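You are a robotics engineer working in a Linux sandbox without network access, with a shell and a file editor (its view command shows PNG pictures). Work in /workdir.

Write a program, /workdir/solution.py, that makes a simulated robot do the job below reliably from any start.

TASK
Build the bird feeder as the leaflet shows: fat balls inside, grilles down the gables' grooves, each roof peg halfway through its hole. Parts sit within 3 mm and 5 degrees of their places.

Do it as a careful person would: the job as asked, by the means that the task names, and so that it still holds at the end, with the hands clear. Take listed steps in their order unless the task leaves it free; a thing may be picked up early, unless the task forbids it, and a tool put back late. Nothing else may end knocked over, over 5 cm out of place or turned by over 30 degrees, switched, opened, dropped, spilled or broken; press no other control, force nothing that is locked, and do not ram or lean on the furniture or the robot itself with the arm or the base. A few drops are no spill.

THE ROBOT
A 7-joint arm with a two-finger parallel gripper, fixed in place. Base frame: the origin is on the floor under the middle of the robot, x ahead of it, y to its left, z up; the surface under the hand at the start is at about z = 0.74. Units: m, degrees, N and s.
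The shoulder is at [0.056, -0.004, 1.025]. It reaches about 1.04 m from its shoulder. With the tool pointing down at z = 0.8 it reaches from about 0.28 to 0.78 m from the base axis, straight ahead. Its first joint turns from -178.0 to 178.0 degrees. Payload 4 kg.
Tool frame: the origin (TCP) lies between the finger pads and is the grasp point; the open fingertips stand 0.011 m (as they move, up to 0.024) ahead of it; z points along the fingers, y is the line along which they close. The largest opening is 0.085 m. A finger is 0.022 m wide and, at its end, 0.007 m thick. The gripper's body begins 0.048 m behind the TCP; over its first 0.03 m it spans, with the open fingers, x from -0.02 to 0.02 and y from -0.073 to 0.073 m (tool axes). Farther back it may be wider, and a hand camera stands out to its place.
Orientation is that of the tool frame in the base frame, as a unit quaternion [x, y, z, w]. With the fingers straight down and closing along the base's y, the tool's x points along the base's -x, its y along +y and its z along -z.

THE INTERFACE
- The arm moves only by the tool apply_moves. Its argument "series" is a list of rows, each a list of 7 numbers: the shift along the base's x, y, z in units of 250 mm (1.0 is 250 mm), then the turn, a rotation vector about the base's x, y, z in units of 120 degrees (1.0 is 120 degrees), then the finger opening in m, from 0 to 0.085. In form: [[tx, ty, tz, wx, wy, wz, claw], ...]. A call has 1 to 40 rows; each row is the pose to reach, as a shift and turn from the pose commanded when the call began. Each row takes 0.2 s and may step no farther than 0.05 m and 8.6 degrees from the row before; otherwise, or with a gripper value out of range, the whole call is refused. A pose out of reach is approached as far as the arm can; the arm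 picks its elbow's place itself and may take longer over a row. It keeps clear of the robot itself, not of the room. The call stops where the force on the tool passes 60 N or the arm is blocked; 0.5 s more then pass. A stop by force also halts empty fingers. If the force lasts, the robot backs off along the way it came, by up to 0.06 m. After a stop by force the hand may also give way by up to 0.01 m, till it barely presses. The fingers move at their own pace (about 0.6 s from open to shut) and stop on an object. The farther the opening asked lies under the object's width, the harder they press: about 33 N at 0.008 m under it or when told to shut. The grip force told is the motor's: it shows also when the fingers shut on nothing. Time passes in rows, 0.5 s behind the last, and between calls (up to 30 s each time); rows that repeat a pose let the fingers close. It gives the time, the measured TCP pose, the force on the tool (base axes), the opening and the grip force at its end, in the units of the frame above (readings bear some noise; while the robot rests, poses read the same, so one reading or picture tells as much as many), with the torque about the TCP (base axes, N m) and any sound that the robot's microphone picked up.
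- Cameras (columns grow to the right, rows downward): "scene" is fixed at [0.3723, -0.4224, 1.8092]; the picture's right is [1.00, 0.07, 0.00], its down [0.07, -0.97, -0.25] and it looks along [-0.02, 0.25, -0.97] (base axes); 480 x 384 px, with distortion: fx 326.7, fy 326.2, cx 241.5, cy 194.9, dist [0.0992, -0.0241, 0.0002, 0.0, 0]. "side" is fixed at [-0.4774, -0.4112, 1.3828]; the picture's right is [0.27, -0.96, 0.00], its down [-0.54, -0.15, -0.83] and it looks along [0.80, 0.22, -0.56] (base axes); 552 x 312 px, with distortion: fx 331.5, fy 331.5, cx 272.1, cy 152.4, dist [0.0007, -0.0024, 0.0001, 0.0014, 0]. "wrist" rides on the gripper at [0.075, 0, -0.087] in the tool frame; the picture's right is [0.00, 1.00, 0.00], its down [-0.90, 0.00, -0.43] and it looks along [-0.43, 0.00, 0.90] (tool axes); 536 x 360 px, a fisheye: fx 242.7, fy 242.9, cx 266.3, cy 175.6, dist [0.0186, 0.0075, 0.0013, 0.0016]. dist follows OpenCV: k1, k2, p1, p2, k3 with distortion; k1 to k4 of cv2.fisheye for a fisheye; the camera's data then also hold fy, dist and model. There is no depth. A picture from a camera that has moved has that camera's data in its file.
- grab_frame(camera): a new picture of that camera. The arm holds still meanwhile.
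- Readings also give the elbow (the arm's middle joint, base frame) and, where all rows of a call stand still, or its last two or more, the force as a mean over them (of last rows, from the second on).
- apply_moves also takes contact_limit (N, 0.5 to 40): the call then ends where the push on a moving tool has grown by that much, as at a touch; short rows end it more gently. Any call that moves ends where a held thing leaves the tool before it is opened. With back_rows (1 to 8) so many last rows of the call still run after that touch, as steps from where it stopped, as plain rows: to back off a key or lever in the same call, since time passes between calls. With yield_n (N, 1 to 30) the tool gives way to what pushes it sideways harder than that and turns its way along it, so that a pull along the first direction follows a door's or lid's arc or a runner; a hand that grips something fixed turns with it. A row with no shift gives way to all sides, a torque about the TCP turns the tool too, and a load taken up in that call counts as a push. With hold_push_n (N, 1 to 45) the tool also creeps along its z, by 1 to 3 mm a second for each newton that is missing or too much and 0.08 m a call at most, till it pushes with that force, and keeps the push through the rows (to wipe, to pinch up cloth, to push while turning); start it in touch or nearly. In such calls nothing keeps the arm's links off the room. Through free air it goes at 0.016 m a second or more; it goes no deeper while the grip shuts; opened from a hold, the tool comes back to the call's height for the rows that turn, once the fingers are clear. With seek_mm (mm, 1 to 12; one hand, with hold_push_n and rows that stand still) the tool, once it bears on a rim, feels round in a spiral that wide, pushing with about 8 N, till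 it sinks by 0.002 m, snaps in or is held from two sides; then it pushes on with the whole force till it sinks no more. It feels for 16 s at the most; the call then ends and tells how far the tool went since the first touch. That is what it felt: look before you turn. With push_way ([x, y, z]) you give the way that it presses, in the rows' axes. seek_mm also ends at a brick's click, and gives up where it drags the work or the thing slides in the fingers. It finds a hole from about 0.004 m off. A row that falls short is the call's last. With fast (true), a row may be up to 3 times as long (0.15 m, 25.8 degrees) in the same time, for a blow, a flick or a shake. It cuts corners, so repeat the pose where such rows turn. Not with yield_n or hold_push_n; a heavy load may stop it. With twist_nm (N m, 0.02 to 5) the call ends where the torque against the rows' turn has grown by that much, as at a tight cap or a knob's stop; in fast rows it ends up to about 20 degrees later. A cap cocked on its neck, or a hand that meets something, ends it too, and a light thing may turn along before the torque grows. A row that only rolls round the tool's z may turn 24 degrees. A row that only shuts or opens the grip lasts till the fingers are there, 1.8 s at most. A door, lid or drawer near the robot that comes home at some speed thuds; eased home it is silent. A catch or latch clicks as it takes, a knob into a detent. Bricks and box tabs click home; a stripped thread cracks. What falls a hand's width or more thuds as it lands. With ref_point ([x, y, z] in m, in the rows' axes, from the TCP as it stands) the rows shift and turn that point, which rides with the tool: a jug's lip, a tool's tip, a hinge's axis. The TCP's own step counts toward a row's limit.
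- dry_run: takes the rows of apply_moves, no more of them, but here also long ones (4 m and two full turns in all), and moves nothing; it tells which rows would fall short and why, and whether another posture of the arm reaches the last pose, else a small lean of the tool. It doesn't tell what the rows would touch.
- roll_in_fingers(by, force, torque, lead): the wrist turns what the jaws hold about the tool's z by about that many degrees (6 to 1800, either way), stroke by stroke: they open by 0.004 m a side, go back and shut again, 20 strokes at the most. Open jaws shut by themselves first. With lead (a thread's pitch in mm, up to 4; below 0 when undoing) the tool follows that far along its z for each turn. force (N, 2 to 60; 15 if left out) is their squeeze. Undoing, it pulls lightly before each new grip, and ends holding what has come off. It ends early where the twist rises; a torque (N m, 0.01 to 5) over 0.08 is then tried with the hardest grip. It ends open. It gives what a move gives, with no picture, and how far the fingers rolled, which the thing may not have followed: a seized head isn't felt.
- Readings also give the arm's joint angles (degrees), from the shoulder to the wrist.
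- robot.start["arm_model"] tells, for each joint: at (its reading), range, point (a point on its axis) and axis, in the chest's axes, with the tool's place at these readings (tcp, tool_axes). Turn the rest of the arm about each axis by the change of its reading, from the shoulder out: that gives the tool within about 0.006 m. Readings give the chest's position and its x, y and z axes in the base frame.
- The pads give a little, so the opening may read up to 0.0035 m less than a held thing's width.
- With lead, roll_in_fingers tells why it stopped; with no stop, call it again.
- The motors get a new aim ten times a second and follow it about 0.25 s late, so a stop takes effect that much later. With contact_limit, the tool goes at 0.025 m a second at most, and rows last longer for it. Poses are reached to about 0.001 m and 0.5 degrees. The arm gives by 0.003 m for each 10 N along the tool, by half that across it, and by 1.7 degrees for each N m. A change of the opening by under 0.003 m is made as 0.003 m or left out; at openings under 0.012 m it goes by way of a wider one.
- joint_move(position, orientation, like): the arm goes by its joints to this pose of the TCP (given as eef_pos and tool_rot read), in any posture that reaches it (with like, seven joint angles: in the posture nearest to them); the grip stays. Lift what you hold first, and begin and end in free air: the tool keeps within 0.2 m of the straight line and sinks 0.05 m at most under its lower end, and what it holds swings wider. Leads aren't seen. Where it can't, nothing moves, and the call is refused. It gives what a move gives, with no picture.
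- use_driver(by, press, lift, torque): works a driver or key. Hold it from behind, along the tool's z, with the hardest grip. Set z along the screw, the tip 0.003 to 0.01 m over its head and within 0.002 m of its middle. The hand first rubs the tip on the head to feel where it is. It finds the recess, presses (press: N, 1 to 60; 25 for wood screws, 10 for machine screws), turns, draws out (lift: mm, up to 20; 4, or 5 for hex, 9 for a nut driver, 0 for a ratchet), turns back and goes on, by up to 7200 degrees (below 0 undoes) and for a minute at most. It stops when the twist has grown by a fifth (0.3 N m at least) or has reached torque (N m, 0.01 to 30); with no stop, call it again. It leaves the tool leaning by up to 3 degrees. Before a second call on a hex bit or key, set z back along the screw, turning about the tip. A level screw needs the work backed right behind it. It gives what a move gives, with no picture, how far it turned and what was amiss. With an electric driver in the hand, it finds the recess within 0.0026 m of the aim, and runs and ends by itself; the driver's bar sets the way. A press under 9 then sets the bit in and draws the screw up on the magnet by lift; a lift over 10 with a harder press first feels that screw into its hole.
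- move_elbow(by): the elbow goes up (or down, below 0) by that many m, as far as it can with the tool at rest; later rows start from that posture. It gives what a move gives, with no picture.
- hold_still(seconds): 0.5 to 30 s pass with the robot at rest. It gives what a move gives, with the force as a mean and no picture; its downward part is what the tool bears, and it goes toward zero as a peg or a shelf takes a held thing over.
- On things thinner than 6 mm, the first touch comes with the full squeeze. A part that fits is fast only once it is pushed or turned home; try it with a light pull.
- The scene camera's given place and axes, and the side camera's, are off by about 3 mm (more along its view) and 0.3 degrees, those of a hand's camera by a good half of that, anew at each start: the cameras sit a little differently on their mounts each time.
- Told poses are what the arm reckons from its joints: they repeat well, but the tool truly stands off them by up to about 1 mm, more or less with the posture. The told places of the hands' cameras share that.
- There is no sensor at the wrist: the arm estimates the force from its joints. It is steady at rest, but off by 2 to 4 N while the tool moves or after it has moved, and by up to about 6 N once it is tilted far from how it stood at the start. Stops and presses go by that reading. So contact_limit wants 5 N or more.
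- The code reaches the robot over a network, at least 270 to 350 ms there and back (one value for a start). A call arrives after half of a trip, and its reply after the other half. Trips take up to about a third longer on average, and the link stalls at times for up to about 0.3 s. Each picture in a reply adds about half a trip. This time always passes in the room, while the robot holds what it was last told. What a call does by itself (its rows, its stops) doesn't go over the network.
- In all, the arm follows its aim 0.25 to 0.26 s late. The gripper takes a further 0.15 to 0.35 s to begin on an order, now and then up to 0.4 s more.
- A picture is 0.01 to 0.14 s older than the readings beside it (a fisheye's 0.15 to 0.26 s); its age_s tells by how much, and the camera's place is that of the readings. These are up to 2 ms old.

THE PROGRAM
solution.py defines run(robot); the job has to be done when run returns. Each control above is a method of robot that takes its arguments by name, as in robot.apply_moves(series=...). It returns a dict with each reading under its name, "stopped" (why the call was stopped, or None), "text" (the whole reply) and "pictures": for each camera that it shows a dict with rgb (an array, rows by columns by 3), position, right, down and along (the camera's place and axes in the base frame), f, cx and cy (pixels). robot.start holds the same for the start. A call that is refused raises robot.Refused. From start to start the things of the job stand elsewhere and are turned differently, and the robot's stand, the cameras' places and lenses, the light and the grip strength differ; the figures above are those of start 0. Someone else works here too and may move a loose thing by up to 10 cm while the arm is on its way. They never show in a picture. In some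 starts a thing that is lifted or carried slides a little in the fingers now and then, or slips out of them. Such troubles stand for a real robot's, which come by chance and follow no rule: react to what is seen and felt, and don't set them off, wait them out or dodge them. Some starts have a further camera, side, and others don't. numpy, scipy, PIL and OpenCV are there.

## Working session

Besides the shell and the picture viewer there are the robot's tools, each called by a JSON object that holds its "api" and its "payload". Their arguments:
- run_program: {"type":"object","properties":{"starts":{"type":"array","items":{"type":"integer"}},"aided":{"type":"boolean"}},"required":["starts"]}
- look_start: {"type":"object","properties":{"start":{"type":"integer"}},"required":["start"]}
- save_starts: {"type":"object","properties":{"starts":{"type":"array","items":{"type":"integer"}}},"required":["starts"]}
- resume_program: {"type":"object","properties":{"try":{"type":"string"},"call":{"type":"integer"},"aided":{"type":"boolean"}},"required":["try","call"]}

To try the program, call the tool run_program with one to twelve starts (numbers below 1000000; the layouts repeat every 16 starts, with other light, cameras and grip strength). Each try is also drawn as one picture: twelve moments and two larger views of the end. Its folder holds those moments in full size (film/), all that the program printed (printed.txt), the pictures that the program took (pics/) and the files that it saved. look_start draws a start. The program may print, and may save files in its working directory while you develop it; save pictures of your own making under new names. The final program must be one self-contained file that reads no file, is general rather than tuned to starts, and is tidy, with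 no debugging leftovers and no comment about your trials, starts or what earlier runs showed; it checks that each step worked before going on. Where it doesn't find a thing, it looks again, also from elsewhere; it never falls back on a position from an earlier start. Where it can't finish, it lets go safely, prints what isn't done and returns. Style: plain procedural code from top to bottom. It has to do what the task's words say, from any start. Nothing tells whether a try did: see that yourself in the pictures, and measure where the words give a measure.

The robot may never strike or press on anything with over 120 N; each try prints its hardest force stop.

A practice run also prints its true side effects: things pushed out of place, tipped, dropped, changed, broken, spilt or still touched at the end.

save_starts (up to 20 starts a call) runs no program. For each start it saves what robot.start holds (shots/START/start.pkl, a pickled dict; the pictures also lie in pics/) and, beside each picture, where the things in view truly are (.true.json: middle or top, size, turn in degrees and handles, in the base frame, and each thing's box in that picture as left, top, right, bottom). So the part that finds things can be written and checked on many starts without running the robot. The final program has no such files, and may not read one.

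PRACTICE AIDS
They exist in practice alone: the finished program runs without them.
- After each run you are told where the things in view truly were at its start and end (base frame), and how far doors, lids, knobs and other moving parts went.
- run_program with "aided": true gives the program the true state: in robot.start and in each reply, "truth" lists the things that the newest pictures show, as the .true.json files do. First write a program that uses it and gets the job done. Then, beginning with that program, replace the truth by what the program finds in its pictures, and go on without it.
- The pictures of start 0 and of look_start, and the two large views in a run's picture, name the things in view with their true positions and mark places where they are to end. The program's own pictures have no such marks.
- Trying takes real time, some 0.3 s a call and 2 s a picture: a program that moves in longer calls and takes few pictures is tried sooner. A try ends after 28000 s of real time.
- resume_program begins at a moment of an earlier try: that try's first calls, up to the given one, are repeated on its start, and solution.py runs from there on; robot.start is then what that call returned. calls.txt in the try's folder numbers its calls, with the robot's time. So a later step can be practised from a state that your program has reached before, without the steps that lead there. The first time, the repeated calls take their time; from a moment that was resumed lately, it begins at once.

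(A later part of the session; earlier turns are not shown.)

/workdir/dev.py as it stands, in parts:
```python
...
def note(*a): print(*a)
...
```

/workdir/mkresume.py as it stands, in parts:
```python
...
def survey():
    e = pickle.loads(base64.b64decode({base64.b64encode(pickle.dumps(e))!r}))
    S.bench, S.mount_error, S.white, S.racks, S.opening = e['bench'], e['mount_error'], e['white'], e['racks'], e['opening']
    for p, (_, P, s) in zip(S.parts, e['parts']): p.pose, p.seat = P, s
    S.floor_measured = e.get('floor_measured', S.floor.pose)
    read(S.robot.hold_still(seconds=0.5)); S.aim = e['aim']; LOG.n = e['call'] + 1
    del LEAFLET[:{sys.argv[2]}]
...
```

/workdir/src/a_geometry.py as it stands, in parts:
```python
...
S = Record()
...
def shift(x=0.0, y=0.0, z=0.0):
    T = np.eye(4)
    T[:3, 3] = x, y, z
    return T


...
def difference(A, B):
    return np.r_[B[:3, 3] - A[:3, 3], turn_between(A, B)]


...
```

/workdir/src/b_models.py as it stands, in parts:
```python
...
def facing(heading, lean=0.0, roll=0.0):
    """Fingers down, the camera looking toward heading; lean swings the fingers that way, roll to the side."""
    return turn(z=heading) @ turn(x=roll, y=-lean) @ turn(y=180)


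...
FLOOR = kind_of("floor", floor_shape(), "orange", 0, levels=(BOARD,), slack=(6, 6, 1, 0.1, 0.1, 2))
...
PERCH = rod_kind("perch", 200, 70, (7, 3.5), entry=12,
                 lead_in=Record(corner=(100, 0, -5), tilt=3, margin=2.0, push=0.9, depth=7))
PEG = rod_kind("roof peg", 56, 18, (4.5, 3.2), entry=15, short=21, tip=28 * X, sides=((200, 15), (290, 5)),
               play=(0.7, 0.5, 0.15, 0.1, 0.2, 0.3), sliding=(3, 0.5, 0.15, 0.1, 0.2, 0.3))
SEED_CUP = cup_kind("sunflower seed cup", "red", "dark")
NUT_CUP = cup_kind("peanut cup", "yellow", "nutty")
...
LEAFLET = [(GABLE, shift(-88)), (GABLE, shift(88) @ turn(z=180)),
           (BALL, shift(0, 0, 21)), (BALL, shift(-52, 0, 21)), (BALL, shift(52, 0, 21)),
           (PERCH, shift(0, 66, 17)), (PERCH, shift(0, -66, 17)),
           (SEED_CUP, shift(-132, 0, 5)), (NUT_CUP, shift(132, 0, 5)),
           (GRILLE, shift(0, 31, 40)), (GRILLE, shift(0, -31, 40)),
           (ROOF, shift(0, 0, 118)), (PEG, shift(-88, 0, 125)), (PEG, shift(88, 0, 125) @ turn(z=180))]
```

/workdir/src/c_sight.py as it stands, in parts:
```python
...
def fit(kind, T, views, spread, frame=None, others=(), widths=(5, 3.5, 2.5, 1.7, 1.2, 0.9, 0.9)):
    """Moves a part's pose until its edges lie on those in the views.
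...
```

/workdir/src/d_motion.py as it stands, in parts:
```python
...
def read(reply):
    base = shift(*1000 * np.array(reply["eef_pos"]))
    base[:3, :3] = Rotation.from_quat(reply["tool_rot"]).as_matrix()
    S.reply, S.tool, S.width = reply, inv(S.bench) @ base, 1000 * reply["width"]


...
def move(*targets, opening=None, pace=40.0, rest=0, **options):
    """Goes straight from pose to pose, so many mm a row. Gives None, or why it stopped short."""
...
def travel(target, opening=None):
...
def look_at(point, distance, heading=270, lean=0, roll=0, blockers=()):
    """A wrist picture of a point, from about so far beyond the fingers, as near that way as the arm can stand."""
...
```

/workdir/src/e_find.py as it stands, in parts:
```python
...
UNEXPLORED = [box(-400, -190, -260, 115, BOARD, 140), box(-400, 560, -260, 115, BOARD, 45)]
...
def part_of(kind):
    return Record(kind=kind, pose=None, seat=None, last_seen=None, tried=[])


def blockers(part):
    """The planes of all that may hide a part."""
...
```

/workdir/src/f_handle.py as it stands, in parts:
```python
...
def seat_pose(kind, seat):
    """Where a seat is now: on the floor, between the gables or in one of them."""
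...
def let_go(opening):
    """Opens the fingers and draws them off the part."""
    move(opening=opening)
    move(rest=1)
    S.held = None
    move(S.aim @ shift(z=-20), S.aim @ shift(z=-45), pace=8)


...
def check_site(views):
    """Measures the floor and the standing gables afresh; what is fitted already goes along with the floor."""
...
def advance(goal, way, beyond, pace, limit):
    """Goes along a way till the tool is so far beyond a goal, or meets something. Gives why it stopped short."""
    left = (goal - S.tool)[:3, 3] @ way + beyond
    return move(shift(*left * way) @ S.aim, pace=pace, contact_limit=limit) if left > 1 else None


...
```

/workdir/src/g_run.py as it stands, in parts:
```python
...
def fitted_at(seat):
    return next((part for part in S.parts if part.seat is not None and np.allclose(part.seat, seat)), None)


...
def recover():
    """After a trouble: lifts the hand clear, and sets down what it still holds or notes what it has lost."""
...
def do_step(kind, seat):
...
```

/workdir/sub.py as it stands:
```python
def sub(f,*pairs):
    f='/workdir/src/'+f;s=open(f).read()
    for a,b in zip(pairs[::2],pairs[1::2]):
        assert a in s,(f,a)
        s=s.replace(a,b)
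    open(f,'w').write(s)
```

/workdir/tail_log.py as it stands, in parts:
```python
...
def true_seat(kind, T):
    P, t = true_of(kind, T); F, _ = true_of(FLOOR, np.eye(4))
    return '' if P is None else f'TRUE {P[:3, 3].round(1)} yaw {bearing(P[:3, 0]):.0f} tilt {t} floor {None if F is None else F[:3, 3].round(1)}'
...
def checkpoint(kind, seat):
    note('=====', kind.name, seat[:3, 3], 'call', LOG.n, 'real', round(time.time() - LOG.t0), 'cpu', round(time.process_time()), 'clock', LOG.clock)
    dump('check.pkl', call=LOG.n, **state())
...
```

```bash
cd /workdir; cat src/d_motion.py src/e_find.py
```

```text
# ---------------------------------------------------------------- moving the arm

SHOULDER, UPPER_ARM, FOREARM, WRIST = np.array([60.0, 0.0, 1025.0]), 420.8, 314.3, 309.5
ROOM = [box(-405, 900, -265, 400, -100, TABLE), box(-370, 370, -225, 115, TABLE, BOARD),
        np.vstack([rectangle(-190, 350, 122, 400, TABLE), rectangle(-190, 350, 270, 400, 235)]),
        apply(shift(-490) @ turn(z=13.9), box(-200, 0, -1100, 600, -100, 900))]


class Trouble(Exception):
    """A step didn't go as planned."""


def angles_of(T):
    """The heading, lean and roll of a tool pose; the heading runs through the turns that the wrist can make."""
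    pointing = T[:3, 2]
    axis = np.cross(-Z, pointing)
    swing = axis / (norm(axis) + 1e-9) * np.degrees(np.arccos(np.clip(-pointing[2], -1, 1)))
    heading = bearing(-(turn(*-swing) @ T)[:3, 0])
    wrist = T[:3, 3] - WRIST * pointing
    inward = 270 + wrap(bearing(apply(inv(S.bench), SHOULDER) - wrist) - 270)
    roll, lean, _ = apply(turn(z=-heading), swing)
    return np.array([inward + wrap(heading - inward), -lean, roll])


def posture(T):
    """The joint angles that reach a tool pose with the elbow up, or None if it's too near a limit."""
    B = S.bench @ T
    wrist = B[:3, 3] - WRIST * B[:3, 2] - SHOULDER
    span = norm(wrist)
    if not 262 < span < 716:
        return None
    elbow = np.degrees(np.arccos((span ** 2 - UPPER_ARM ** 2 - FOREARM ** 2) / (2 * UPPER_ARM * FOREARM)))
    shoulder = np.degrees(np.arccos(wrist[2] / span)
                          - np.arccos((UPPER_ARM ** 2 + span ** 2 - FOREARM ** 2) / (2 * UPPER_ARM * span)))
    hand = (turn(z=bearing(wrist)) @ turn(y=shoulder + elbow))[:3, :3].T @ B[:3, :3]
    twist, bend = bearing(hand[:, 2]), np.degrees(np.arccos(np.clip(hand[2, 2], -1, 1)))
    spin = wrap(180 - bearing((-hand[2, 0], hand[2, 1])))
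    if not 12 < bend < 112 or abs(twist) > 85 or abs(spin) > 165:
        return None
    return [bearing(wrist), shoulder, 0.0, elbow, -twist, bend, spin]


def read(reply):
    base = shift(*1000 * np.array(reply["eef_pos"]))
    base[:3, :3] = Rotation.from_quat(reply["tool_rot"]).as_matrix()
    S.reply, S.tool, S.width = reply, inv(S.bench) @ base, 1000 * reply["width"]


def pose_along(steps, T):
    """The pose on a chain of steps that lies nearest to T."""
    poses = [nudge(A, difference(A, B) * share) for A, B in zip(steps, steps[1:])
             for share in np.linspace(0, 1, 2 + int(8 * norm(difference(A, B))))]
    return min(poses, key=lambda P: norm(difference(P, T)))


def move(*targets, opening=None, pace=40.0, rest=0, **options):
    """Goes straight from pose to pose, so many mm a row. Gives None, or why it stopped short."""
    S.opening = S.opening if opening is None else float(np.clip(opening, 0, 85))
    steps = [S.aim]
    for target in targets or [S.aim]:
        start, way = steps[-1], difference(steps[-1], target)
        count = int(max(1, np.ceil(norm(way[:3]) / pace), np.ceil(norm(way[3:]) / min(8, pace / 4))))
        steps += [nudge(start, way * k / count) for k in range(1, count + 1)]
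    steps += steps[-1:] * rest
    for first in range(0, len(steps) - 1, 20):
        chain = [S.aim] + steps[first + 1:first + 21]
        rows = [difference(S.bench @ S.aim, S.bench @ T) / (250, 250, 250, 120, 120, 120) for T in chain[1:]]
        read(S.robot.apply_moves(series=[row.tolist() + [S.opening / 1000] for row in rows], **options))
        error = difference(chain[-1], S.tool)
        if S.reply["stopped"] and "contact_limit" in options and norm(S.reply["ft_force"]) < 45:
            S.aim = pose_along(chain, S.tool)
        elif S.reply["stopped"] or norm(error) > 4:
            S.aim = S.tool
        else:
            S.aim = chain[-1]
            continue
        return S.reply["stopped"] or "the arm fell short"
    return None


def surroundings(without=()):
    """Everything on the bench that the hand must keep clear of."""
    solids = ROOM + S.racks
    for part in S.parts:
        if part.pose is not None and part is not S.held and not any(part is other for other in without):
            solids = solids + placed(part.pose, part.kind.hulls)
    return obstacle_set(solids)


def carried_solids():
    return hand_solids(S.width) + (placed(S.grip, S.held.kind.hulls) if S.held else [])


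def route(A, B, obstacles):
    """The lowest, shortest way from A to B that keeps its distance from everything, or None."""
    solids, start, end = carried_solids(), angles_of(A), angles_of(B)
    length = max(norm(B[:3, 3] - A[:3, 3]), 2.5 * norm(end - start), 1.0)
    first, last = (min(15.0, clearance(T, solids, obstacles) - 1.5) for T in (A, B))
    detours = product((0, 20, 45, 75, 110, 150, 200), (0, -50, -100, -160), (0.35, 0.1, 0.0), (0, 1))
    for up, aside, slope, upright in sorted(detours, key=lambda d: 1.5 * d[0] - d[1] - 20 * d[2] + 70 * d[3]):
        rise = np.array([0, aside, up])
        height = max(norm(rise), 2.5 * upright * norm([start[1:], end[1:]], axis=1).max())
        corners = np.array([(0, 0), (slope, 1), (1 - slope, 1), (1, 0)])
        stations = [(a + (b - a) * k / count, k == count) for a, b in zip(corners, corners[1:])
                    for count in [int(np.ceil(norm((b - a) * (length, height)) / 18))] for k in range(1, count + 1)]
        path = []
        for k, ((share, lift), corner) in enumerate(stations):
            angles = (start + share * (end - start)) * (1 - upright * lift * np.array([0, 1, 1]))
            T = shift(*A[:3, 3] + share * (B - A)[:3, 3] + lift * rise) @ facing(*angles)
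            gap = clearance(T, solids, obstacles) if posture(T) or k < len(stations) / 4 else -np.inf
            if gap < min(15.0, first + 0.25 * share * length, last + 0.25 * (1 - share) * length):
                break
            path += [T] * int(corner or k % 2 or gap < 25) + [T] * int(corner and gap < 25)
        else:
            return path
    return None


def travel(target, opening=None):
    path = route(S.aim, target, surroundings())
    if path is None:
        raise Trouble("no free way")
    stopped = move(*path, opening=opening)
    if stopped:
        raise Trouble(stopped)


def look(camera="wrist"):
    return make_view(S.robot.grab_frame(camera=camera)["pictures"][camera], S.width)


def look_at(point, distance, heading=270, lean=0, roll=0, blockers=()):
    """A wrist picture of a point, from about so far beyond the fingers, as near that way as the arm can stand."""
    obstacles, solids = surroundings(), carried_solids()
    changes = product((0, 40, 90), (0, -25, 25, -50, 50), (0, -12, 12, -25, 25, -38, 38), (0, -12, 12, -25, 25))
    changes = sorted(changes, key=lambda c: norm(np.multiply(c, (0.4, 0.6, 1, 1))))
    poses = (T for screens, (farther, *change) in product((list(blockers), []), changes)
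             for T in [shift(*point) @ facing(*np.add((heading, lean, roll), change)) @ shift(-35, 0, -distance - farther)]
             if posture(T) and not hidden(np.array([point]), (T @ MOUNT)[:3, 3], screens, 2)[0]
             and clearance(T, solids, obstacles) > 16)
    for T in islice(poses, 8):
        if route(S.aim, T, obstacles):
            travel(T)
            return look()
    raise Trouble("no place to look from")


# ---------------------------------------------------------------- finding things

OVERVIEW = [((-60, -90, -10), 200, 180, 0), ((-280, -60, -10), 200, 180, 10), ((-270, -130, -10), 200, 270, -15),
            ((-250, -20, -10), 200, 300, -25), ((0, -170, -10), 170, 270, 0), ((300, -150, -10), 190, 270, 0),
            ((330, -60, -10), 190, 360, 0)]
FLOOR_VIEWS = [((60, 0, 0), 100, 360, 0), ((-40, 0, 0), 100, 360, 15), ((0, 0, 0), 90, 270, -25),
               ((-70, 0, 0), 90, 180, -5), ((50, 0, 0), 110, 180, 30)]
UNEXPLORED = [box(-400, -190, -260, 115, BOARD, 140), box(-400, 560, -260, 115, BOARD, 45)]
NARROW = (2.5, 1.7, 1.2, 0.9, 0.9)


def part_of(kind):
    return Record(kind=kind, pose=None, seat=None, last_seen=None, tried=[])


def blockers(part):
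    """The planes of all that may hide a part."""
    planes = [planes_of(points) for points in S.racks]
    for other in S.parts:
        pose = S.tool @ S.grip if other is S.held else other.pose
        if other is not part and pose is not None:
            planes += moved_planes(pose, other.kind.hull_planes)
    return planes


def plainest(kind, T):
    """The same pose of a round part, without any turn about its own round axis."""
    if not kind.round_about:
        return T
    x, z = T[:3, 0] if kind.round_about == "x" else X, T[:3, 2] if kind.round_about == "z" else Z
    y = np.cross(z, x) / norm(np.cross(z, x))
    plain = T.copy()
    plain[:3, :3] = np.c_[x, y, np.cross(x, y)] if kind.round_about == "x" else np.c_[np.cross(y, z), y, z]
    return plain


def settled(kind, T):
    """The nearest pose in which a part rests level on one of its supports."""
    steepest = abs(T[2, :3]).argmax()
    T = nudge(T, np.r_[0, 0, 0, np.degrees(np.cross(T[:3, steepest] * np.sign(T[2, steepest]), Z))])
    return shift(z=min(np.subtract(kind.levels, apply(T, kind.shape.points)[:, 2].min()), key=abs)) @ T


def middle_of(part):
    return apply(part.pose, part.kind.shape.points.mean(axis=0))


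def identify(kind, views):
    """Gives a pose to as many missing parts of a kind as the views show."""
    for part in [part for part in S.parts if part.kind is kind and part.pose is None]:
        others = [other for other in S.parts if other.pose is not None and other is not S.held]
        alike = [points for other in others if other.kind.colour == kind.colour and kind is not GABLE
                 for points in placed(other.pose, other.kind.hulls)]
        taken = [p for other in others for p in moved_planes(other.pose, other.kind.hull_planes)]
        found = []
        for score, guess in likely_places(kind, views, alike):
            near = sorted([view for view in views if project(view, guess[None, :3, 3])[1][0]],
                          key=lambda view: norm(camera_of(view)[:3, 3] - guess[:3, 3]))[:4]
            pose, support = best_fit(kind, guess, near, blockers(part), kind.slack, tries=6)
            points = apply(pose, kind.shape.points)
            core = 0.5 * (points + points.mean(axis=0))
            overlap = max([(depth_in(planes, core) > -4).mean() for planes in taken], default=0)
            note('   candidate', kind.name, p6(pose), round(score, 2), round(support, 2), round(overlap, 2))
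            if support > 0.36 and overlap < 0.2 and points[:, 2].min() > TABLE - 8:
                found.append((support * np.sqrt(score), plainest(kind, pose)))
        if not found:
            return
        part.pose = max(found, key=lambda entry: entry[0])[1]
        note('found', kind.name, p6(part.pose), off(kind, part.pose))


def set_bench(T):
    """Moves the bench frame to the level pose nearest to T."""
    level = shift(*T[:2, 3]) @ turn(z=bearing(T[:3, 0]))
    S.bench, S.aim, S.tool = S.bench @ level, inv(level) @ S.aim, inv(level) @ S.tool


def find_floor():
    """Takes the hand over the feeder's floor and puts the bench frame there."""
    views = [make_view(picture, S.width) for picture in S.robot.start["pictures"].values()]
    for attempt in range(4):
        set_bench(floor_guesses(views)[0] if attempt == 0 else inv(S.bench) @ shift(z=776) @ floor_guesses(views)[0])
        over = shift(0, -120, 250) @ facing(270)
        lifted = shift(z=max(0, 250 - S.aim[2, 3])) @ S.aim
        if posture(over) and not move(lifted, shift(*over[:3, 3] - lifted[:3, 3]) @ lifted):
            goal = S.bench @ over
            read(S.robot.joint_move(position=(goal[:3, 3] / 1000).tolist(), like=[float(q) for q in posture(over)],
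                                    orientation=Rotation.from_matrix(goal[:3, :3]).as_quat().tolist()))
            S.aim = over
            view = look()
            S.white = board_white(view, np.eye(4))
            if S.white is not None:
                pose, support = fit(FLOOR, np.eye(4), [view], (15, 15, 4, 0.1, 0.1, 4),
                                    widths=(12, 9, 7, 5, 3.5, 2.5, 1.7, 1.2, 0.9))
                note('floor', p6(pose), support)
                if support > 0.5:
                    set_bench(pose)
                    return view
        S.bench, S.aim = shift(z=776), inv(shift(z=776)) @ S.bench @ S.aim
        move(shift(y=(120, -240, 120, 0)[attempt], z=40) @ S.aim)
        views = [look(), look("scene")]
    raise Trouble("the feeder's floor wasn't found")


def survey():
    """Looks over the whole bench, learns how the wrist camera sits and finds the parts."""
    views = [find_floor()] + [look_at(*entry) for entry in OVERVIEW + FLOOR_VIEWS]
    S.floor.pose = S.floor_measured = calibrate(FLOOR, np.eye(4), views)
    note('calibrated', p6(S.floor.pose), p6(S.mount_error))
    S.racks = []
    for kind in (ROOF, GABLE, GRILLE, PERCH, BALL, PEG, SEED_CUP, NUT_CUP):
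        identify(kind, views[:1 + len(OVERVIEW)])
        S.racks += [points for part in S.parts if part.kind is kind and part.pose is not None
                    for points in placed(part.pose, kind.rack)]


def search(kind, near=None):
    """Looks for missing parts of a kind: first round a place, if one is given, then over the whole bench."""
    def missing():
        return sum(part.kind is kind and part.pose is None for part in S.parts)

    before = missing()
    rounds = [[((near[0], near[1], -10), 190, heading, 0) for heading in (180, 270, 360)]] if near is not None else []
    rounds += [OVERVIEW, [((x, y, -10), 190, heading, lean) for x, y, heading, lean in (
        (330, 20, 180, 0), (400, -150, 300, 0), (100, -180, 200, 0), (0, 60, 270, 0), (-150, -190, 340, 0),
        (-330, -180, 200, 0), (-340, 40, 270, -10), (-340, 40, 180, 0))]]
    for places in rounds:
        identify(kind, [look_at(*entry) for entry in places])
        if missing() < before:
            return
    raise Trouble(f"a {kind.name} wasn't found")


def locate(part, expected=None):
    """Measures a part from two sides. It counts as level, or as expected, unless it clearly isn't."""
    kind, others = part.kind, blockers(part)
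    sides = sorted(kind.sides, key=lambda side: abs(side[0] - angles_of(S.aim)[0]))
    distance = 60 + 0.4 * np.ptp(kind.shape.points, axis=0).max()
    views = [look_at(middle_of(part), distance, *side, blockers=others) for side in sides]
    pose = best_fit(kind, part.pose, views, others, kind.slack)[0]
    pose, support = fit(kind, pose, views, np.add(kind.slack, 0.02), pose, others, NARROW)
    expected = settled(kind, plainest(kind, pose)) if expected is None else expected
    plain, nearly = fit(kind, expected, views, (1.5, 1.5, 1, 0.05, 0.05, 1), None, others, NARROW)
    note('   loose', p6(pose), round(support, 2), 'plain', round(nearly, 2))
    if nearly > 0.88 * support:
        pose, support = plain, nearly
    latest = fit(kind, pose, views[-1:], (1, 1, 1, 0.3, 0.3, 0.3), None, others, NARROW)[1]
    note('located', kind.name, p6(pose), round(support, 2), round(latest, 2), off(kind, pose))
    if support < 0.38 or latest < 0.25:
        lose(part, part.pose)
    part.pose = grooves_forward(pose, views, others) if kind is GABLE else plainest(kind, pose)
    return views


def lose(part, near):
    part.pose, part.seat, part.last_seen = None, None, near[:3, 3]
    raise Trouble(f"the {part.kind.name} isn't where it was")
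```

```bash
cd /workdir; cat src/f_handle.py src/g_run.py
```

```text
# ---------------------------------------------------------------- taking and fitting parts

FINGER_ROOM = np.array(list(product((-14, 0, 14), (-50, -40, 40, 50), (-25, -10, 5))))
PECKS = np.array([0.3 * np.sqrt(k) * np.array([np.cos(2.4 * k), np.sin(2.4 * k)]) for k in range(28)])


def standing_gables():
    gables = [part for part in S.parts if part.kind is GABLE and part.seat is not None]
    return sorted(gables, key=lambda gable: gable.seat[0, 3])


def seat_pose(kind, seat):
    """Where a seat is now: on the floor, between the gables or in one of them."""
    gables = standing_gables()
    if kind is PEG:
        gable = gables[int(seat[0, 3] > 0)]
        return gable.pose @ inv(gable.seat) @ seat
    if kind in (GRILLE, ROOF):
        height = 100 if kind is GRILLE else 142
        left, right = (apply(inv(S.floor.pose) @ gable.pose, height * Z) for gable in gables)
        return S.floor.pose @ shift(*(left + right) / 2 - height * Z) @ turn(z=bearing(right - left)) @ seat
    return S.floor.pose @ seat


def way_in(kind, seat):
    """For the last stretch: where the hand leaves the part, the way it goes there and where it waits before."""
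    pose = seat_pose(kind, seat)
    way = pose[:3, 0] if kind is PEG else -S.floor.pose[:3, 2]
    end = shift(*-kind.short * way) @ pose
    wait = -23 * way + 22 * Z if kind is PEG else (-0.35 * seat[0, 3] * (kind is BALL), 0, kind.entry + 24)
    return end, way, shift(*wait) @ end


def tilt_of(T):
    return np.degrees(np.arccos(np.clip(-T[2, 2], -1, 1)))


def best_spin(kind, pose, hold, opening, lifts, obstacles, extra=lambda T: 0):
    """Of the equal ways to lay a hold on a part, the handiest one that keeps clear: its cost and its spin."""
    solids, best = hand_solids(opening), (np.inf, None)
    tools = [pose @ spin @ hold for spin in kind.spins]
    options = [(0.35 * tilt_of(T) + 0.02 * abs(angles_of(T)[0] - 270), T, spin)
               for T, spin in zip(tools, kind.spins) if tilt_of(T) < 62 and posture(T)]
    for cost, T, spin in sorted(options, key=lambda option: option[0]):
        if cost > best[0]:
            break
        path = [T, T @ shift(z=-20), T @ shift(z=-45)] + [shift(*lift) @ T for lift in lifts]
        gap = clearance(T, solids, obstacles)
        if gap > 1 and all(posture(P) and posture(shift(y=8) @ P) for P in path):
            gap = min([gap] + [clearance(P, solids, obstacles) for P in path[1:]])
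            cost += 3 * max(0, 7 - gap) + extra(T)
            if gap > 1 and cost < best[0]:
                best = cost, spin
    return best


def best_landing(part, seat, hold, obstacles):
    """The cost and spin of the handiest way to seat a part with this hold."""
    kind = part.kind
    end, way, wait = way_in(kind, seat)
    lifts = [(wait - end)[:3, 3], -(kind.entry + 5) * way, -0.5 * kind.entry * way]
    return best_spin(kind, end, hold, kind.width + 7, lifts, obstacles)


def plan_grasp(part, views, seat=None, stand=None):
    """The handiest grasp that both takes a part and sets it on a seat, or stands it on the board, or None."""
    def risk(T):
        failed = sum(np.exp(-(norm(turn_between(T, tried)) / 25) ** 2) for tried in part.tried)
        return 30 * failed + (60 * clutter(views, apply(T, FINGER_ROOM)) if kind is BALL else 0)

    kind, obstacles, plans = part.kind, surroundings([part]), []
    for hold in kind.grasps:
        leave, last = (best_landing(part, seat, hold.tool, obstacles) if stand is None else
                       best_spin(kind, stand, hold.tool, kind.width + kind.gape, [40 * Z], obstacles))
        for gape in (kind.gape, kind.gape / 2) if last is not None else ():
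            take, spin = best_spin(kind, part.pose, hold.tool, kind.width + gape, [35 * Z], obstacles, risk)
            if spin is not None:
                plans.append(Record(cost=hold.cost + take + leave + 1.5 * (kind.gape - gape), hold=hold.tool,
                                    spin=spin, opening=kind.width + gape, last=last))
    return min(plans, key=lambda plan: plan.cost, default=None)


def holding():
    return abs(S.width - S.held.kind.width) < 5 and S.width > 1.2 and S.reply["finger_force"] > 3


def take(part, plan):
    """Grips a part as planned and lifts it clear."""
    kind, others = part.kind, blockers(part)
    part.tried.append(part.pose @ plan.spin @ plan.hold)
    travel(part.tried[-1] @ shift(z=-45), plan.opening)
    pose, support = fit(kind, part.pose, [look()], (0.7, 0.7, 0.5, 0.2, 0.2, 0.4), None, others, NARROW)
    note('last look', difference(part.pose, pose), round(support, 2), off(kind, pose))
    if support < 0.3:
        part.tried.pop()
        raise Trouble(f"the {kind.name} has moved")
    tool = pose @ plan.spin @ plan.hold
    if move(tool, pace=5, contact_limit=8) and norm((S.tool - tool)[:3, 3]) > 2.5:
        move(S.aim @ shift(z=-45), pace=10)
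        raise Trouble(f"the hand met something on its way to the {kind.name}")
    move(opening=kind.width - kind.squeeze)
    move(rest=1)
    S.held, S.grip, S.grip_taken, part.pose = part, inv(plan.hold), inv(plan.hold), pose @ plan.spin
    note('gripped', round(S.width, 1), S.reply['finger_force'], difference(S.tool, tool))
    if not holding():
        let_go(plan.opening)
        raise Trouble(f"the fingers missed the {kind.name}")
    part.tried = []
    rise, part.seat = 35 + (kind.entry if part.seat is not None else 0), None
    stopped = move(shift(z=rise) @ S.aim, pace=6)
    if stopped:
        raise Trouble(stopped)


def let_go(opening):
    """Opens the fingers and draws them off the part."""
    move(opening=opening)
    move(rest=1)
    S.held = None
    move(S.aim @ shift(z=-20), S.aim @ shift(z=-45), pace=8)


def check_grip(view):
    """Measures how the held part sits in the fingers now. Gives whether it has slid or turned since the last look."""
    kind, tool, others = S.held.kind, tool_of(view), blockers(S.held)
    pose, support = fit(kind, tool @ S.grip_taken, [view], np.add(kind.play, 0.01), tool, others, NARROW)
    slid, better = best_fit(kind, tool @ S.grip, [view], others, kind.sliding, tool, tries=14)
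    note('grip', difference(S.grip_taken, inv(tool) @ pose), round(support, 2), difference(S.grip_taken, inv(tool) @ slid), round(better, 2), off(kind, pose))
    if better > 1.15 * support + 0.03:
        pose, support, S.grip_taken = slid, better, inv(tool) @ slid
    if not holding() or support < 0.25:
        raise Trouble(f"the {kind.name} isn't in the fingers as it was")
    before, S.grip = S.grip, inv(tool) @ pose
    change = difference(before, S.grip)
    return norm(change[:3]) > 3 or norm(change[3:]) > 2.5


def check_site(views):
    """Measures the floor and the standing gables afresh; what is fitted already goes along with the floor."""
    others = blockers(S.floor)
    if sum(len(visible_edges(FLOOR, S.floor_measured, view, others)[0]) for view in views) < 50:
        return
    pose, support = fit(FLOOR, S.floor_measured, views, (0.8, 0.8, 0.3, 0.04, 0.04, 0.3), None, others, (3.5,) + NARROW)
    note('site', difference(S.floor_measured, pose), round(support, 2))
    if support < 0.4:
        moved, better = best_fit(FLOOR, pose, views, others, (25, 25, 0.3, 0.04, 0.04, 6), tries=20)
        note('   site again', difference(S.floor_measured, moved), round(better, 2))
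        S.floor_measured = pose = moved if better > max(0.45, 1.4 * support) else S.floor_measured
    S.floor.pose = pose
    for part in S.parts:
        if part.seat is not None:
            part.pose = pose @ part.seat
    for gable in standing_gables():
        pose, support = fit(GABLE, gable.pose, views, (0.6, 0.6, 0.4, 0.05, 0.15, 0.4), gable.pose, blockers(gable), NARROW)
        note('   gable', difference(gable.pose, pose), round(support, 2))
        if support > 0.3:
            gable.pose = pose


def line_up(target, tip, way):
    """Brings the tool to a pose so closely that the tip, given in the tool's frame, is on its line."""
    stopped = move(target, pace=4, contact_limit=8)
    for _ in range(4):
        miss, twist = apply(target, tip) - apply(S.tool, tip), turn_between(S.tool, target) @ way
        miss, twist = miss - (miss @ way) * way, twist * (abs(twist) > 0.2) * (S.held.kind in (PERCH, GRILLE, ROOF))
        if stopped or (norm(miss) < 0.35 and not twist):
            break
        stopped = move(nudge(S.aim, 0.7 * np.r_[miss, twist * way]))
    return stopped


def first_steps(kind, end, way, camera):
    """The poses by which a part gets its first hold. A long part dips its corner near the camera in first,
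    presses it outward and is then levelled. A peg leans its gable over a little and circles till that drops onto it."""
    lead = kind.lead_in
    if kind is PEG:
        radii = np.sqrt(np.linspace(0, 1, 50)) * 1.7
        spiral = [(4, r * np.cos(15 * r), r * np.sin(15 * r)) for r in radii]
        return [end @ shift(depth - kind.entry, u, v) for depth, u, v in [(-2, 0, 0)] + spiral + [(4, 0, 0)]]
    if lead is None:
        return [shift(*-(kind.entry - depth) * way) @ end for depth in (-1.5, min(6, kind.entry - 1))]
    side = np.sign(apply(inv(end), camera)[0])
    pivot = shift(*np.multiply(lead.corner, (side, 1, 1)))
    return [end @ shift(side * out, 0, kind.entry - depth) @ pivot @ turn(y=side * tilt) @ inv(pivot)
            for out, depth, tilt in ((-lead.margin, -2, lead.tilt), (-lead.margin, lead.depth, lead.tilt),
                                     (lead.push, lead.depth, lead.tilt), (lead.push, lead.depth, 0), (0, lead.depth, 0))]


def gable_gives_way(view, seat):
    """Whether a peg pushes its gable over instead of going into it."""
    gable = standing_gables()[int(seat[0, 3] > 0)]
    pose = best_fit(GABLE, gable.pose, [view], blockers(gable), (0.4, 0.4, 0.3, 0.1, 2, 0.3))[0]
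    note('   gives', apply(inv(gable.pose) @ pose, 125 * Z) - 125 * Z, off(GABLE, pose))
    return apply(inv(gable.pose) @ pose, 125 * Z)[0] > 2.5


def advance(goal, way, beyond, pace, limit):
    """Goes along a way till the tool is so far beyond a goal, or meets something. Gives why it stopped short."""
    left = (goal - S.tool)[:3, 3] @ way + beyond
    return move(shift(*left * way) @ S.aim, pace=pace, contact_limit=limit) if left > 1 else None


def put(part, seat):
    """Carries the held part to its seat, feels it in and lets go."""
    kind = part.kind
    spin = best_landing(part, seat, inv(S.grip), surroundings())[1]
    if spin is None:
        raise Trouble(f"the {kind.name} can't be fitted as it is held")
    travel(way_in(kind, seat)[2] @ spin @ inv(S.grip))
    check_grip(look())
    shifted, allowed = True, 3
    for attempt, (u, v) in enumerate(3 * PECKS[:10] if kind is PEG else PECKS):
        end, way, _ = way_in(kind, seat)
        if shifted or attempt % 5 == 0:
            move(shift(*-(kind.entry + 5) * way) @ end @ spin @ inv(S.grip), pace=5, contact_limit=8)
            view = look()
            check_grip(view)
            check_site([view])
            end, way, _ = way_in(kind, seat)
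        end, hold = end @ (shift(0, u, v) if kind is PEG else shift(u, v)), spin @ inv(S.grip)
        steps = [pose @ hold for pose in first_steps(kind, end, way, (end @ hold @ MOUNT)[:3, 3])]
        tip = apply(inv(hold), kind.tip)
        stopped = line_up(steps[0], tip, way)
        note('   lined', apply(inv(end) @ S.tool, tip) - kind.tip, turn_between(steps[0], S.tool))
        lag = shift(*(S.aim - steps[0])[:3, 3])
        stopped = stopped or move(*[lag @ step for step in steps[1:]], pace=1.5, contact_limit=8 if kind is PEG else 6)
        shifted = False
        if not stopped:
            view = look()
            shifted = check_grip(view) or (kind is PEG and gable_gives_way(view, seat))
        if not (stopped or shifted):
            advance(end @ hold, way, -4, 3, 9) or advance(end @ hold, way, 8 if kind is PEG else 4, 1, 6)
        left = (end @ hold - S.tool)[:3, 3] @ way
        note('put', attempt, round(left, 2), apply(inv(end) @ S.tool, tip) - kind.tip, turn_between(end @ hold, S.tool), S.reply['ft_force'], bool(stopped), shifted)
        if not holding():
            raise Trouble(f"the {kind.name} left the fingers")
        allowed += 4 * (left < kind.entry - 4 and kind is not PEG)
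        if left < min(allowed, max(3, kind.entry - 4), 15) and not shifted:
            if kind is PEG:
                move(shift(*min(0, left + 1) * way) @ S.aim, pace=2)
            part.pose, part.seat = plainest(kind, S.tool @ S.grip), seat
            let_go(kind.width + 7)
            return
        move(shift(*-(kind.entry + 4 - left) * way) @ S.aim, pace=4)
    raise Trouble(f"the {kind.name} doesn't go in")


def put_back(part):
    """Sets the held part down where it was taken from."""
    home = part.pose @ inv(S.grip)
    travel(shift(z=40) @ home)
    for u, v in 2 * PECKS[:14]:
        move(shift(u, v, 32) @ home, pace=6)
        advance(home, -Z, 2, 2, 7)
        if part.kind not in (GABLE, GRILLE) or (S.tool - home)[2, 3] < 8:
            break
    let_go(part.kind.width + part.kind.gape)


def stand_upright(part, views):
    """Moves a part that lies awkwardly to a free place on the board, from where it can be taken better."""
    kind, obstacles = part.kind, surroundings([part])
    places = [shift(x, y, BOARD - kind.shape.points[:, 2].min()) for x in range(-260, 130, 30) for y in (-195, -160, -125)]
    room = obstacle_set(placed(shift(z=30), S.racks) + placed(S.floor.pose @ shift(z=30), FLOOR.hulls) + [
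        points for other in S.parts if other is not part and other.pose is not None
        for points in placed(other.pose, other.kind.hulls)])
    places = [T for T in places if clearance(shift(z=25) @ T, kind.hulls, room) > 12]
    for stand in sorted(places, key=lambda T: abs(T[0, 3] + 90))[:6] if kind not in (GABLE, GRILLE) else ():
        plan = plan_grasp(part, views, stand=stand)
        if plan is not None:
            note('stand', p6(stand), round(plan.cost, 1), angles_of(part.pose @ plan.spin @ plan.hold), angles_of(stand @ plan.last @ plan.hold))
            take(part, plan)
            travel(shift(z=40) @ stand @ plan.last @ inv(S.grip))
            check_grip(look())
            part.pose = stand @ plan.last
            return put_back(part)
    raise Trouble(f"there is no way to grip the {kind.name}")


def misfit(part):
    """How far a part is off its seat, in mm and degrees."""
    seat = seat_pose(PEG, part.seat) if part.kind is PEG else S.floor.pose @ part.seat
    twins = [np.eye(4)] + [turn(z=180)] * (part.kind is not GABLE)
    angle = min(norm(turn_between(plainest(part.kind, seat @ twin), part.pose)) for twin in twins)
    return norm((seat - part.pose)[:3, 3]), angle


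def push_peg(part):
    """Pushes a started peg on with the shut fingers until it is halfway through its hole."""
    end = seat_pose(PEG, part.seat)
    tools = [end @ shift(-28 - 11, 0, fingertip(0) - 5) @ facing(heading) for heading in (0, 180)]
    tool = min([T for T in tools if posture(T)], key=lambda T: norm(turn_between(T, S.aim)))
    way = end[:3, 0]
    start = shift(*-28 * way) @ tool
    travel(shift(z=40) @ start, opening=0)
    move(rest=2)
    stopped = move(start, pace=5, contact_limit=8) or move(tool, pace=1.5, contact_limit=9, rest=2)
    note('pushed', difference(S.tool, tool), S.reply['ft_force'], bool(stopped))
    part.pose = plainest(PEG, shift(*(S.tool - tool)[:3, 3] @ way * way) @ end)
    move(shift(*-8 * way) @ S.aim, shift(*45 * Z - 8 * way) @ S.aim, pace=8)


# ---------------------------------------------------------------- the job

def fitted_at(seat):
    return next((part for part in S.parts if part.seat is not None and np.allclose(part.seat, seat)), None)


def sits_right(part, views):
    """Whether a fitted part that was just measured is in its place on the floor."""
    measured = part.pose
    check_site(views)
    part.pose = measured
    distance, angle = misfit(part)
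    note('FITTED', part.kind.name, round(distance, 1), round(angle, 1), true_seat(part.kind, part.pose))
    return distance < 2.7 and angle < 4.5


def next_loose(kind, seat):
    """The loose part of a kind that lies nearest to a seat."""
    loose = [part for part in S.parts if part.kind is kind and part.seat is None]
    lost = [part for part in loose if part.pose is None and part.last_seen is not None]
    if lost or all(part.pose is None for part in loose):
        search(kind, lost[0].last_seen if lost else None)
    return min([part for part in loose if part.pose is not None], key=lambda part: norm((part.pose - seat)[:2, 3]))


def try_step(kind, seat):
    """Takes one step of the leaflet on from wherever it stands. Gives whether it is done."""
    part = fitted_at(seat) or next_loose(kind, seat)
    views = locate(part, None if part.seat is None else seat_pose(kind, seat))
    if part.seat is not None and sits_right(part, views):
        return True
    if part.seat is None or kind is not PEG:
        plan = plan_grasp(part, views, seat)
        if plan is None:
            stand_upright(part, views)
            return False
        note('plan', round(plan.cost, 1), angles_of(part.pose @ plan.spin @ plan.hold), plan.opening)
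        take(part, plan)
        put(part, seat)
    if kind is PEG:
        push_peg(part)
    return False


def recover():
    """After a trouble: lifts the hand clear, and sets down what it still holds or notes what it has lost."""
    part = S.held
    if part and not holding():
        S.held, part.pose, part.last_seen = None, None, S.tool[:3, 3]
        move(opening=part.kind.width + part.kind.gape, rest=2)
    move(shift(z=np.clip(190 - S.aim[2, 3], 0, 50)) @ S.aim, pace=8, contact_limit=12)
    if S.held:
        put_back(part)


def do_step(kind, seat):
    trouble = None
    for _ in range(10):
        try:
            if trouble:
                recover()
            trouble = None
            if try_step(kind, seat):
                return
        except (Trouble, S.robot.Refused) as error:
            trouble = error
            note('TROUBLE', trouble)
    raise Trouble(trouble or f"a {kind.name} doesn't sit right")


def run(robot):
    S.robot, S.bench, S.mount_error = robot, shift(z=776), np.eye(4)
    S.floor, S.held, S.racks = part_of(FLOOR), None, UNEXPLORED
    S.parts = [S.floor] + [part_of(kind) for kind, _ in LEAFLET]
    read(robot.start)
    S.aim, S.opening = S.tool, 85.0
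    survey()
    for kind, seat in LEAFLET:
        checkpoint(kind, seat)
        do_step(kind, seat)
    move(shift(z=60) @ S.aim)
```

```bash
cd /workdir; cat sub.py; python - <<'E'
from sub import sub
sub('g_run.py','''def run(robot):
    S.robot, S.bench, S.mount_error = robot, shift(z=776), np.eye(4)
    S.floor, S.held, S.racks = part_of(FLOOR), None, UNEXPLORED
    S.parts = [S.floor] + [part_of(kind) for kind, _ in LEAFLET]
    read(robot.start)
    S.aim, S.opening = S.tool, 85.0
    survey()
    for kind, seat in LEAFLET:
        checkpoint(kind, seat)
        do_step(kind, seat)
    move(shift(z=60) @ S.aim)
''','''def doubtful_steps():
    """Looks over the finished feeder. Gives the steps whose outer parts don't seem to be in their places any more."""
    views = [look_at(*entry) for entry in LAST_VIEWS]
    check_site(views)
    doubtful = []
    for kind, seat in LEAFLET:
        if kind in (PERCH, SEED_CUP, NUT_CUP, PEG):
            part, expected = fitted_at(seat), seat_pose(kind, seat)
            pose, support = fit(kind, expected, views, (2, 2, 1, 0.3, 0.3, 1), None, blockers(part))
            note('LAST', kind.name, difference(expected, pose), round(support, 2), true_seat(kind, pose))
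            if support < 0.4 or norm((pose - expected)[:3, 3]) > 2.5:
                doubtful.append((kind, seat))
    return doubtful


def clear_away():
    """Sets down whatever the hand still holds and takes the hand well away from the feeder."""
    try:
        recover()
        travel(PARKED, opening=85)
    except (Trouble, S.robot.Refused):
        if S.held:
            advance(shift(z=-300) @ S.aim, -Z, 0, 4, 6)
            let_go(S.held.kind.width + S.held.kind.gape)
        move(shift(z=80) @ S.aim, pace=8, contact_limit=12)


def run(robot):
    S.robot, S.bench, S.mount_error = robot, shift(z=776), np.eye(4)
    S.floor, S.held, S.racks = part_of(FLOOR), None, UNEXPLORED
    S.parts = [S.floor] + [part_of(kind) for kind, _ in LEAFLET]
    read(robot.start)
    S.aim, S.opening = S.tool, 85.0
    steps = list(LEAFLET)
    try:
        survey()
        for last_round in (False, True):
            while steps:
                checkpoint(*steps[0])
                do_step(*steps[0])
                steps.pop(0)
            steps = [] if last_round else doubtful_steps()
        print("The feeder is built.")
    except (Trouble, robot.Refused) as error:
        print(f"Stopped: {error}. Not done:", ", ".join(kind.name for kind, _ in steps) or "the last check")
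    clear_away()
''')
sub('g_run.py','''# ---------------------------------------------------------------- the job
''','''# ---------------------------------------------------------------- the job

LAST_VIEWS = [((-110, 0, 60), 150, 330, 10), ((0, -60, 40), 150, 270, 25), ((110, 0, 60), 150, 200, 10),
              ((0, 60, 40), 170, 270, -25)]
PARKED = shift(0, -170, 270) @ facing(270)

''')
E
python build.py log; cat summ.py; cat lg.sh; cat mkresume.py; cat dev.py
```

```text
def sub(f,*pairs):
    f='/workdir/src/'+f;s=open(f).read()
    for a,b in zip(pairs[::2],pairs[1::2]):
        assert a in s,(f,a)
        s=s.replace(a,b)
    open(f,'w').write(s)
1416 lines
import sys,glob,re,collections
for d in sorted(glob.glob(f'/workdir/runs/{sys.argv[1]}')):
    L=open(d+'/log.txt').read().split('\n');out=[];tr=collections.OrderedDict()
    for l in L:
        if '=====' in l: out.append([l.split('===== ')[1].split(' [')[0].split()[-1][:2],0,''])
        elif '] put ' in l and out: out[-1][1]+=1
        elif 'TROUBLE' in l or '!!' in l:
            k=(len(out),re.sub(r'\[.*?\]','',l.split('] ',1)[1])[:70]);tr.setdefault(k,[l.split(' ')[0],0]);tr[k][1]+=1
    print(d.split('/')[-1],'L%d'%(int(d.split('start')[-1])%16),' '.join(f'{a}{b}' for a,b,c in out),[l for l in L if 'END' in l][-1].split('END')[-1] if any('END' in l for l in L) else '')
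    for (n,k),(w,c) in tr.items(): print('     ',n,w,k.replace('TROUBLE ',''),'x%d'%c)
#!/bin/bash
# lg.sh RUN [extra patterns to drop]
grep -v "candidate\| found\| site\|\]  gable \[\|lined\|last look\|gripped${2:+\\|$2}" $(ls -d /workdir/runs/$1 | tail -1)/log.txt | sed 's/\] vs truth/] vt/; s/ yaw [-0-9]* tilt [0-9]*$//' | cut -c1-160
"""mkresume.py RUN STEP: writes tail_resume.py, which restores the state before leaflet step STEP"""
import sys,pickle,base64,glob
d=sorted(glob.glob(f'runs/{sys.argv[1]}'))[-1];E=[]
with open(d+'/check.pkl','rb') as f:
    while True:
        try: E.append(pickle.load(f))
        except EOFError: break
e=[x for x in E if sum(p[2] is not None for p in x['parts'])==int(sys.argv[2])][0]
open('tail_resume.py','w').write(f'''
import base64
def survey():
    e = pickle.loads(base64.b64decode({base64.b64encode(pickle.dumps(e))!r}))
    S.bench, S.mount_error, S.white, S.racks, S.opening = e['bench'], e['mount_error'], e['white'], e['racks'], e['opening']
    for p, (_, P, s) in zip(S.parts, e['parts']): p.pose, p.seat = P, s
    S.floor_measured = e.get('floor_measured', S.floor.pose)
    read(S.robot.hold_still(seconds=0.5)); S.aim = e['aim']; LOG.n = e['call'] + 1
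    del LEAFLET[:{sys.argv[2]}]
''')
print(d,'call',e['call'])
import sys,pickle,glob,time,json,os
for f in sorted(glob.glob('/workdir/src/*.py'))+['/workdir/tail_log.py']: exec(compile(open(f).read(),f,'exec'))
def note(*a): print(*a)
def overlay(view,items,scale=2,crop=None,hand=False,gain=None,at=None):
    g=gain or 150/S.white.mean()
    im=cv2.resize(np.clip(view.lens['rgb'][...,::-1]*float(g),0,255).astype(np.uint8),None,fx=scale,fy=scale,interpolation=cv2.INTER_CUBIC)
    P=lambda u:tuple(np.round((u*scale+(scale-1)/2)*8).astype(int))
    allp=[]
    for it in items:
        kind,T=it[:2];others=it[2] if len(it)>2 else []
        e,o=visible_edges(kind,T,view,others)
        if not len(e): continue
        pts,gain_,off,tr=match_edges(kind,T,view,e,o,1.0);uv=project(view,pts)[0];allp.append(uv)
        for u,w in zip(uv,tr): cv2.circle(im,P(u),9,(0,255,255) if w>.4 else (255,0,255),-1,cv2.LINE_AA,3)
    if hand:
        for s in finger_solids(view.opening)+PALM[:1]:
            e=shape([s]).edges;uv,ok=project(view,apply(tool_of(view),e[:,:3]))
            for u in uv[ok]: cv2.circle(im,P(u),8,(255,255,0),-1,cv2.LINE_AA,3)
    if crop:
        c=(np.vstack(allp).min(0)+np.vstack(allp).max(0))/2*scale if allp else np.array(im.shape[1::-1])/2
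        if at is not None: c=project(view,np.array([at],float))[0][0]*scale
        im=cv2.getRectSubPix(im,crop,tuple(map(float,c.round())))
    return im
def sheet(ims,cols,name='/workdir/v/o.png'):
    ims=list(ims)
    while len(ims)%cols: ims.append(ims[0]*0)
    cv2.imwrite(name,np.vstack([np.hstack(ims[k:k+cols]) for k in range(0,len(ims),cols)]))
def label(im,t): cv2.putText(im,t,(4,16),0,0.5,(0,0,0),3);cv2.putText(im,t,(4,16),0,0.5,(255,255,255),1);return im
def load(run,name='log.pkl'):
    d=sorted(glob.glob(f'/workdir/runs/{run}'))[-1];out=[]
    with open(d+'/'+name,'rb') as f:
        while True:
            try: e=pickle.load(f)
            except EOFError: break
            if 'pic' in e:
                p=dict(e['pic']);p['rgb']=cv2.imdecode(p['rgb'],1);e['view']=make_view(p,e.get('width',e['opening']))
            out.append(e)
    return out
def use(e):
    S.bench,S.mount_error,S.white=e['bench'],e['mount_error'],e['white'];LOG.last=e.get('truth')
    if 'aim' in e:
        S.parts=[part_of(KINDS[n]) for n,_,_ in e['parts']]
        for p,(_,P,s) in zip(S.parts,e['parts']): p.pose,p.seat=P,s
        S.floor=S.parts[0];S.held=None if e['held'] is None else S.parts[e['held']]
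        S.racks,S.grip,S.aim,S.tool,S.opening,S.width=e['racks'],e['grip'],e['aim'],e['tool'],e['opening'],e['width']
def show(e,scale=1,only=None,**k):
    use(e)
    items=[(p.kind,S.tool@S.grip if p is S.held else p.pose,blockers(p)) for p in S.parts if p.pose is not None and (only is None or p.kind in only)]
    return overlay(e['view'],items,scale,**k)
def local_truth(T):
    out=[]
    for t in T or []:
        P=inv(S.bench)@shift(*np.array(t['centre'])*1000)@turn(z=t['yaw']);out.append((t['name'],P,t.get('tilt',0)))
    return out
```

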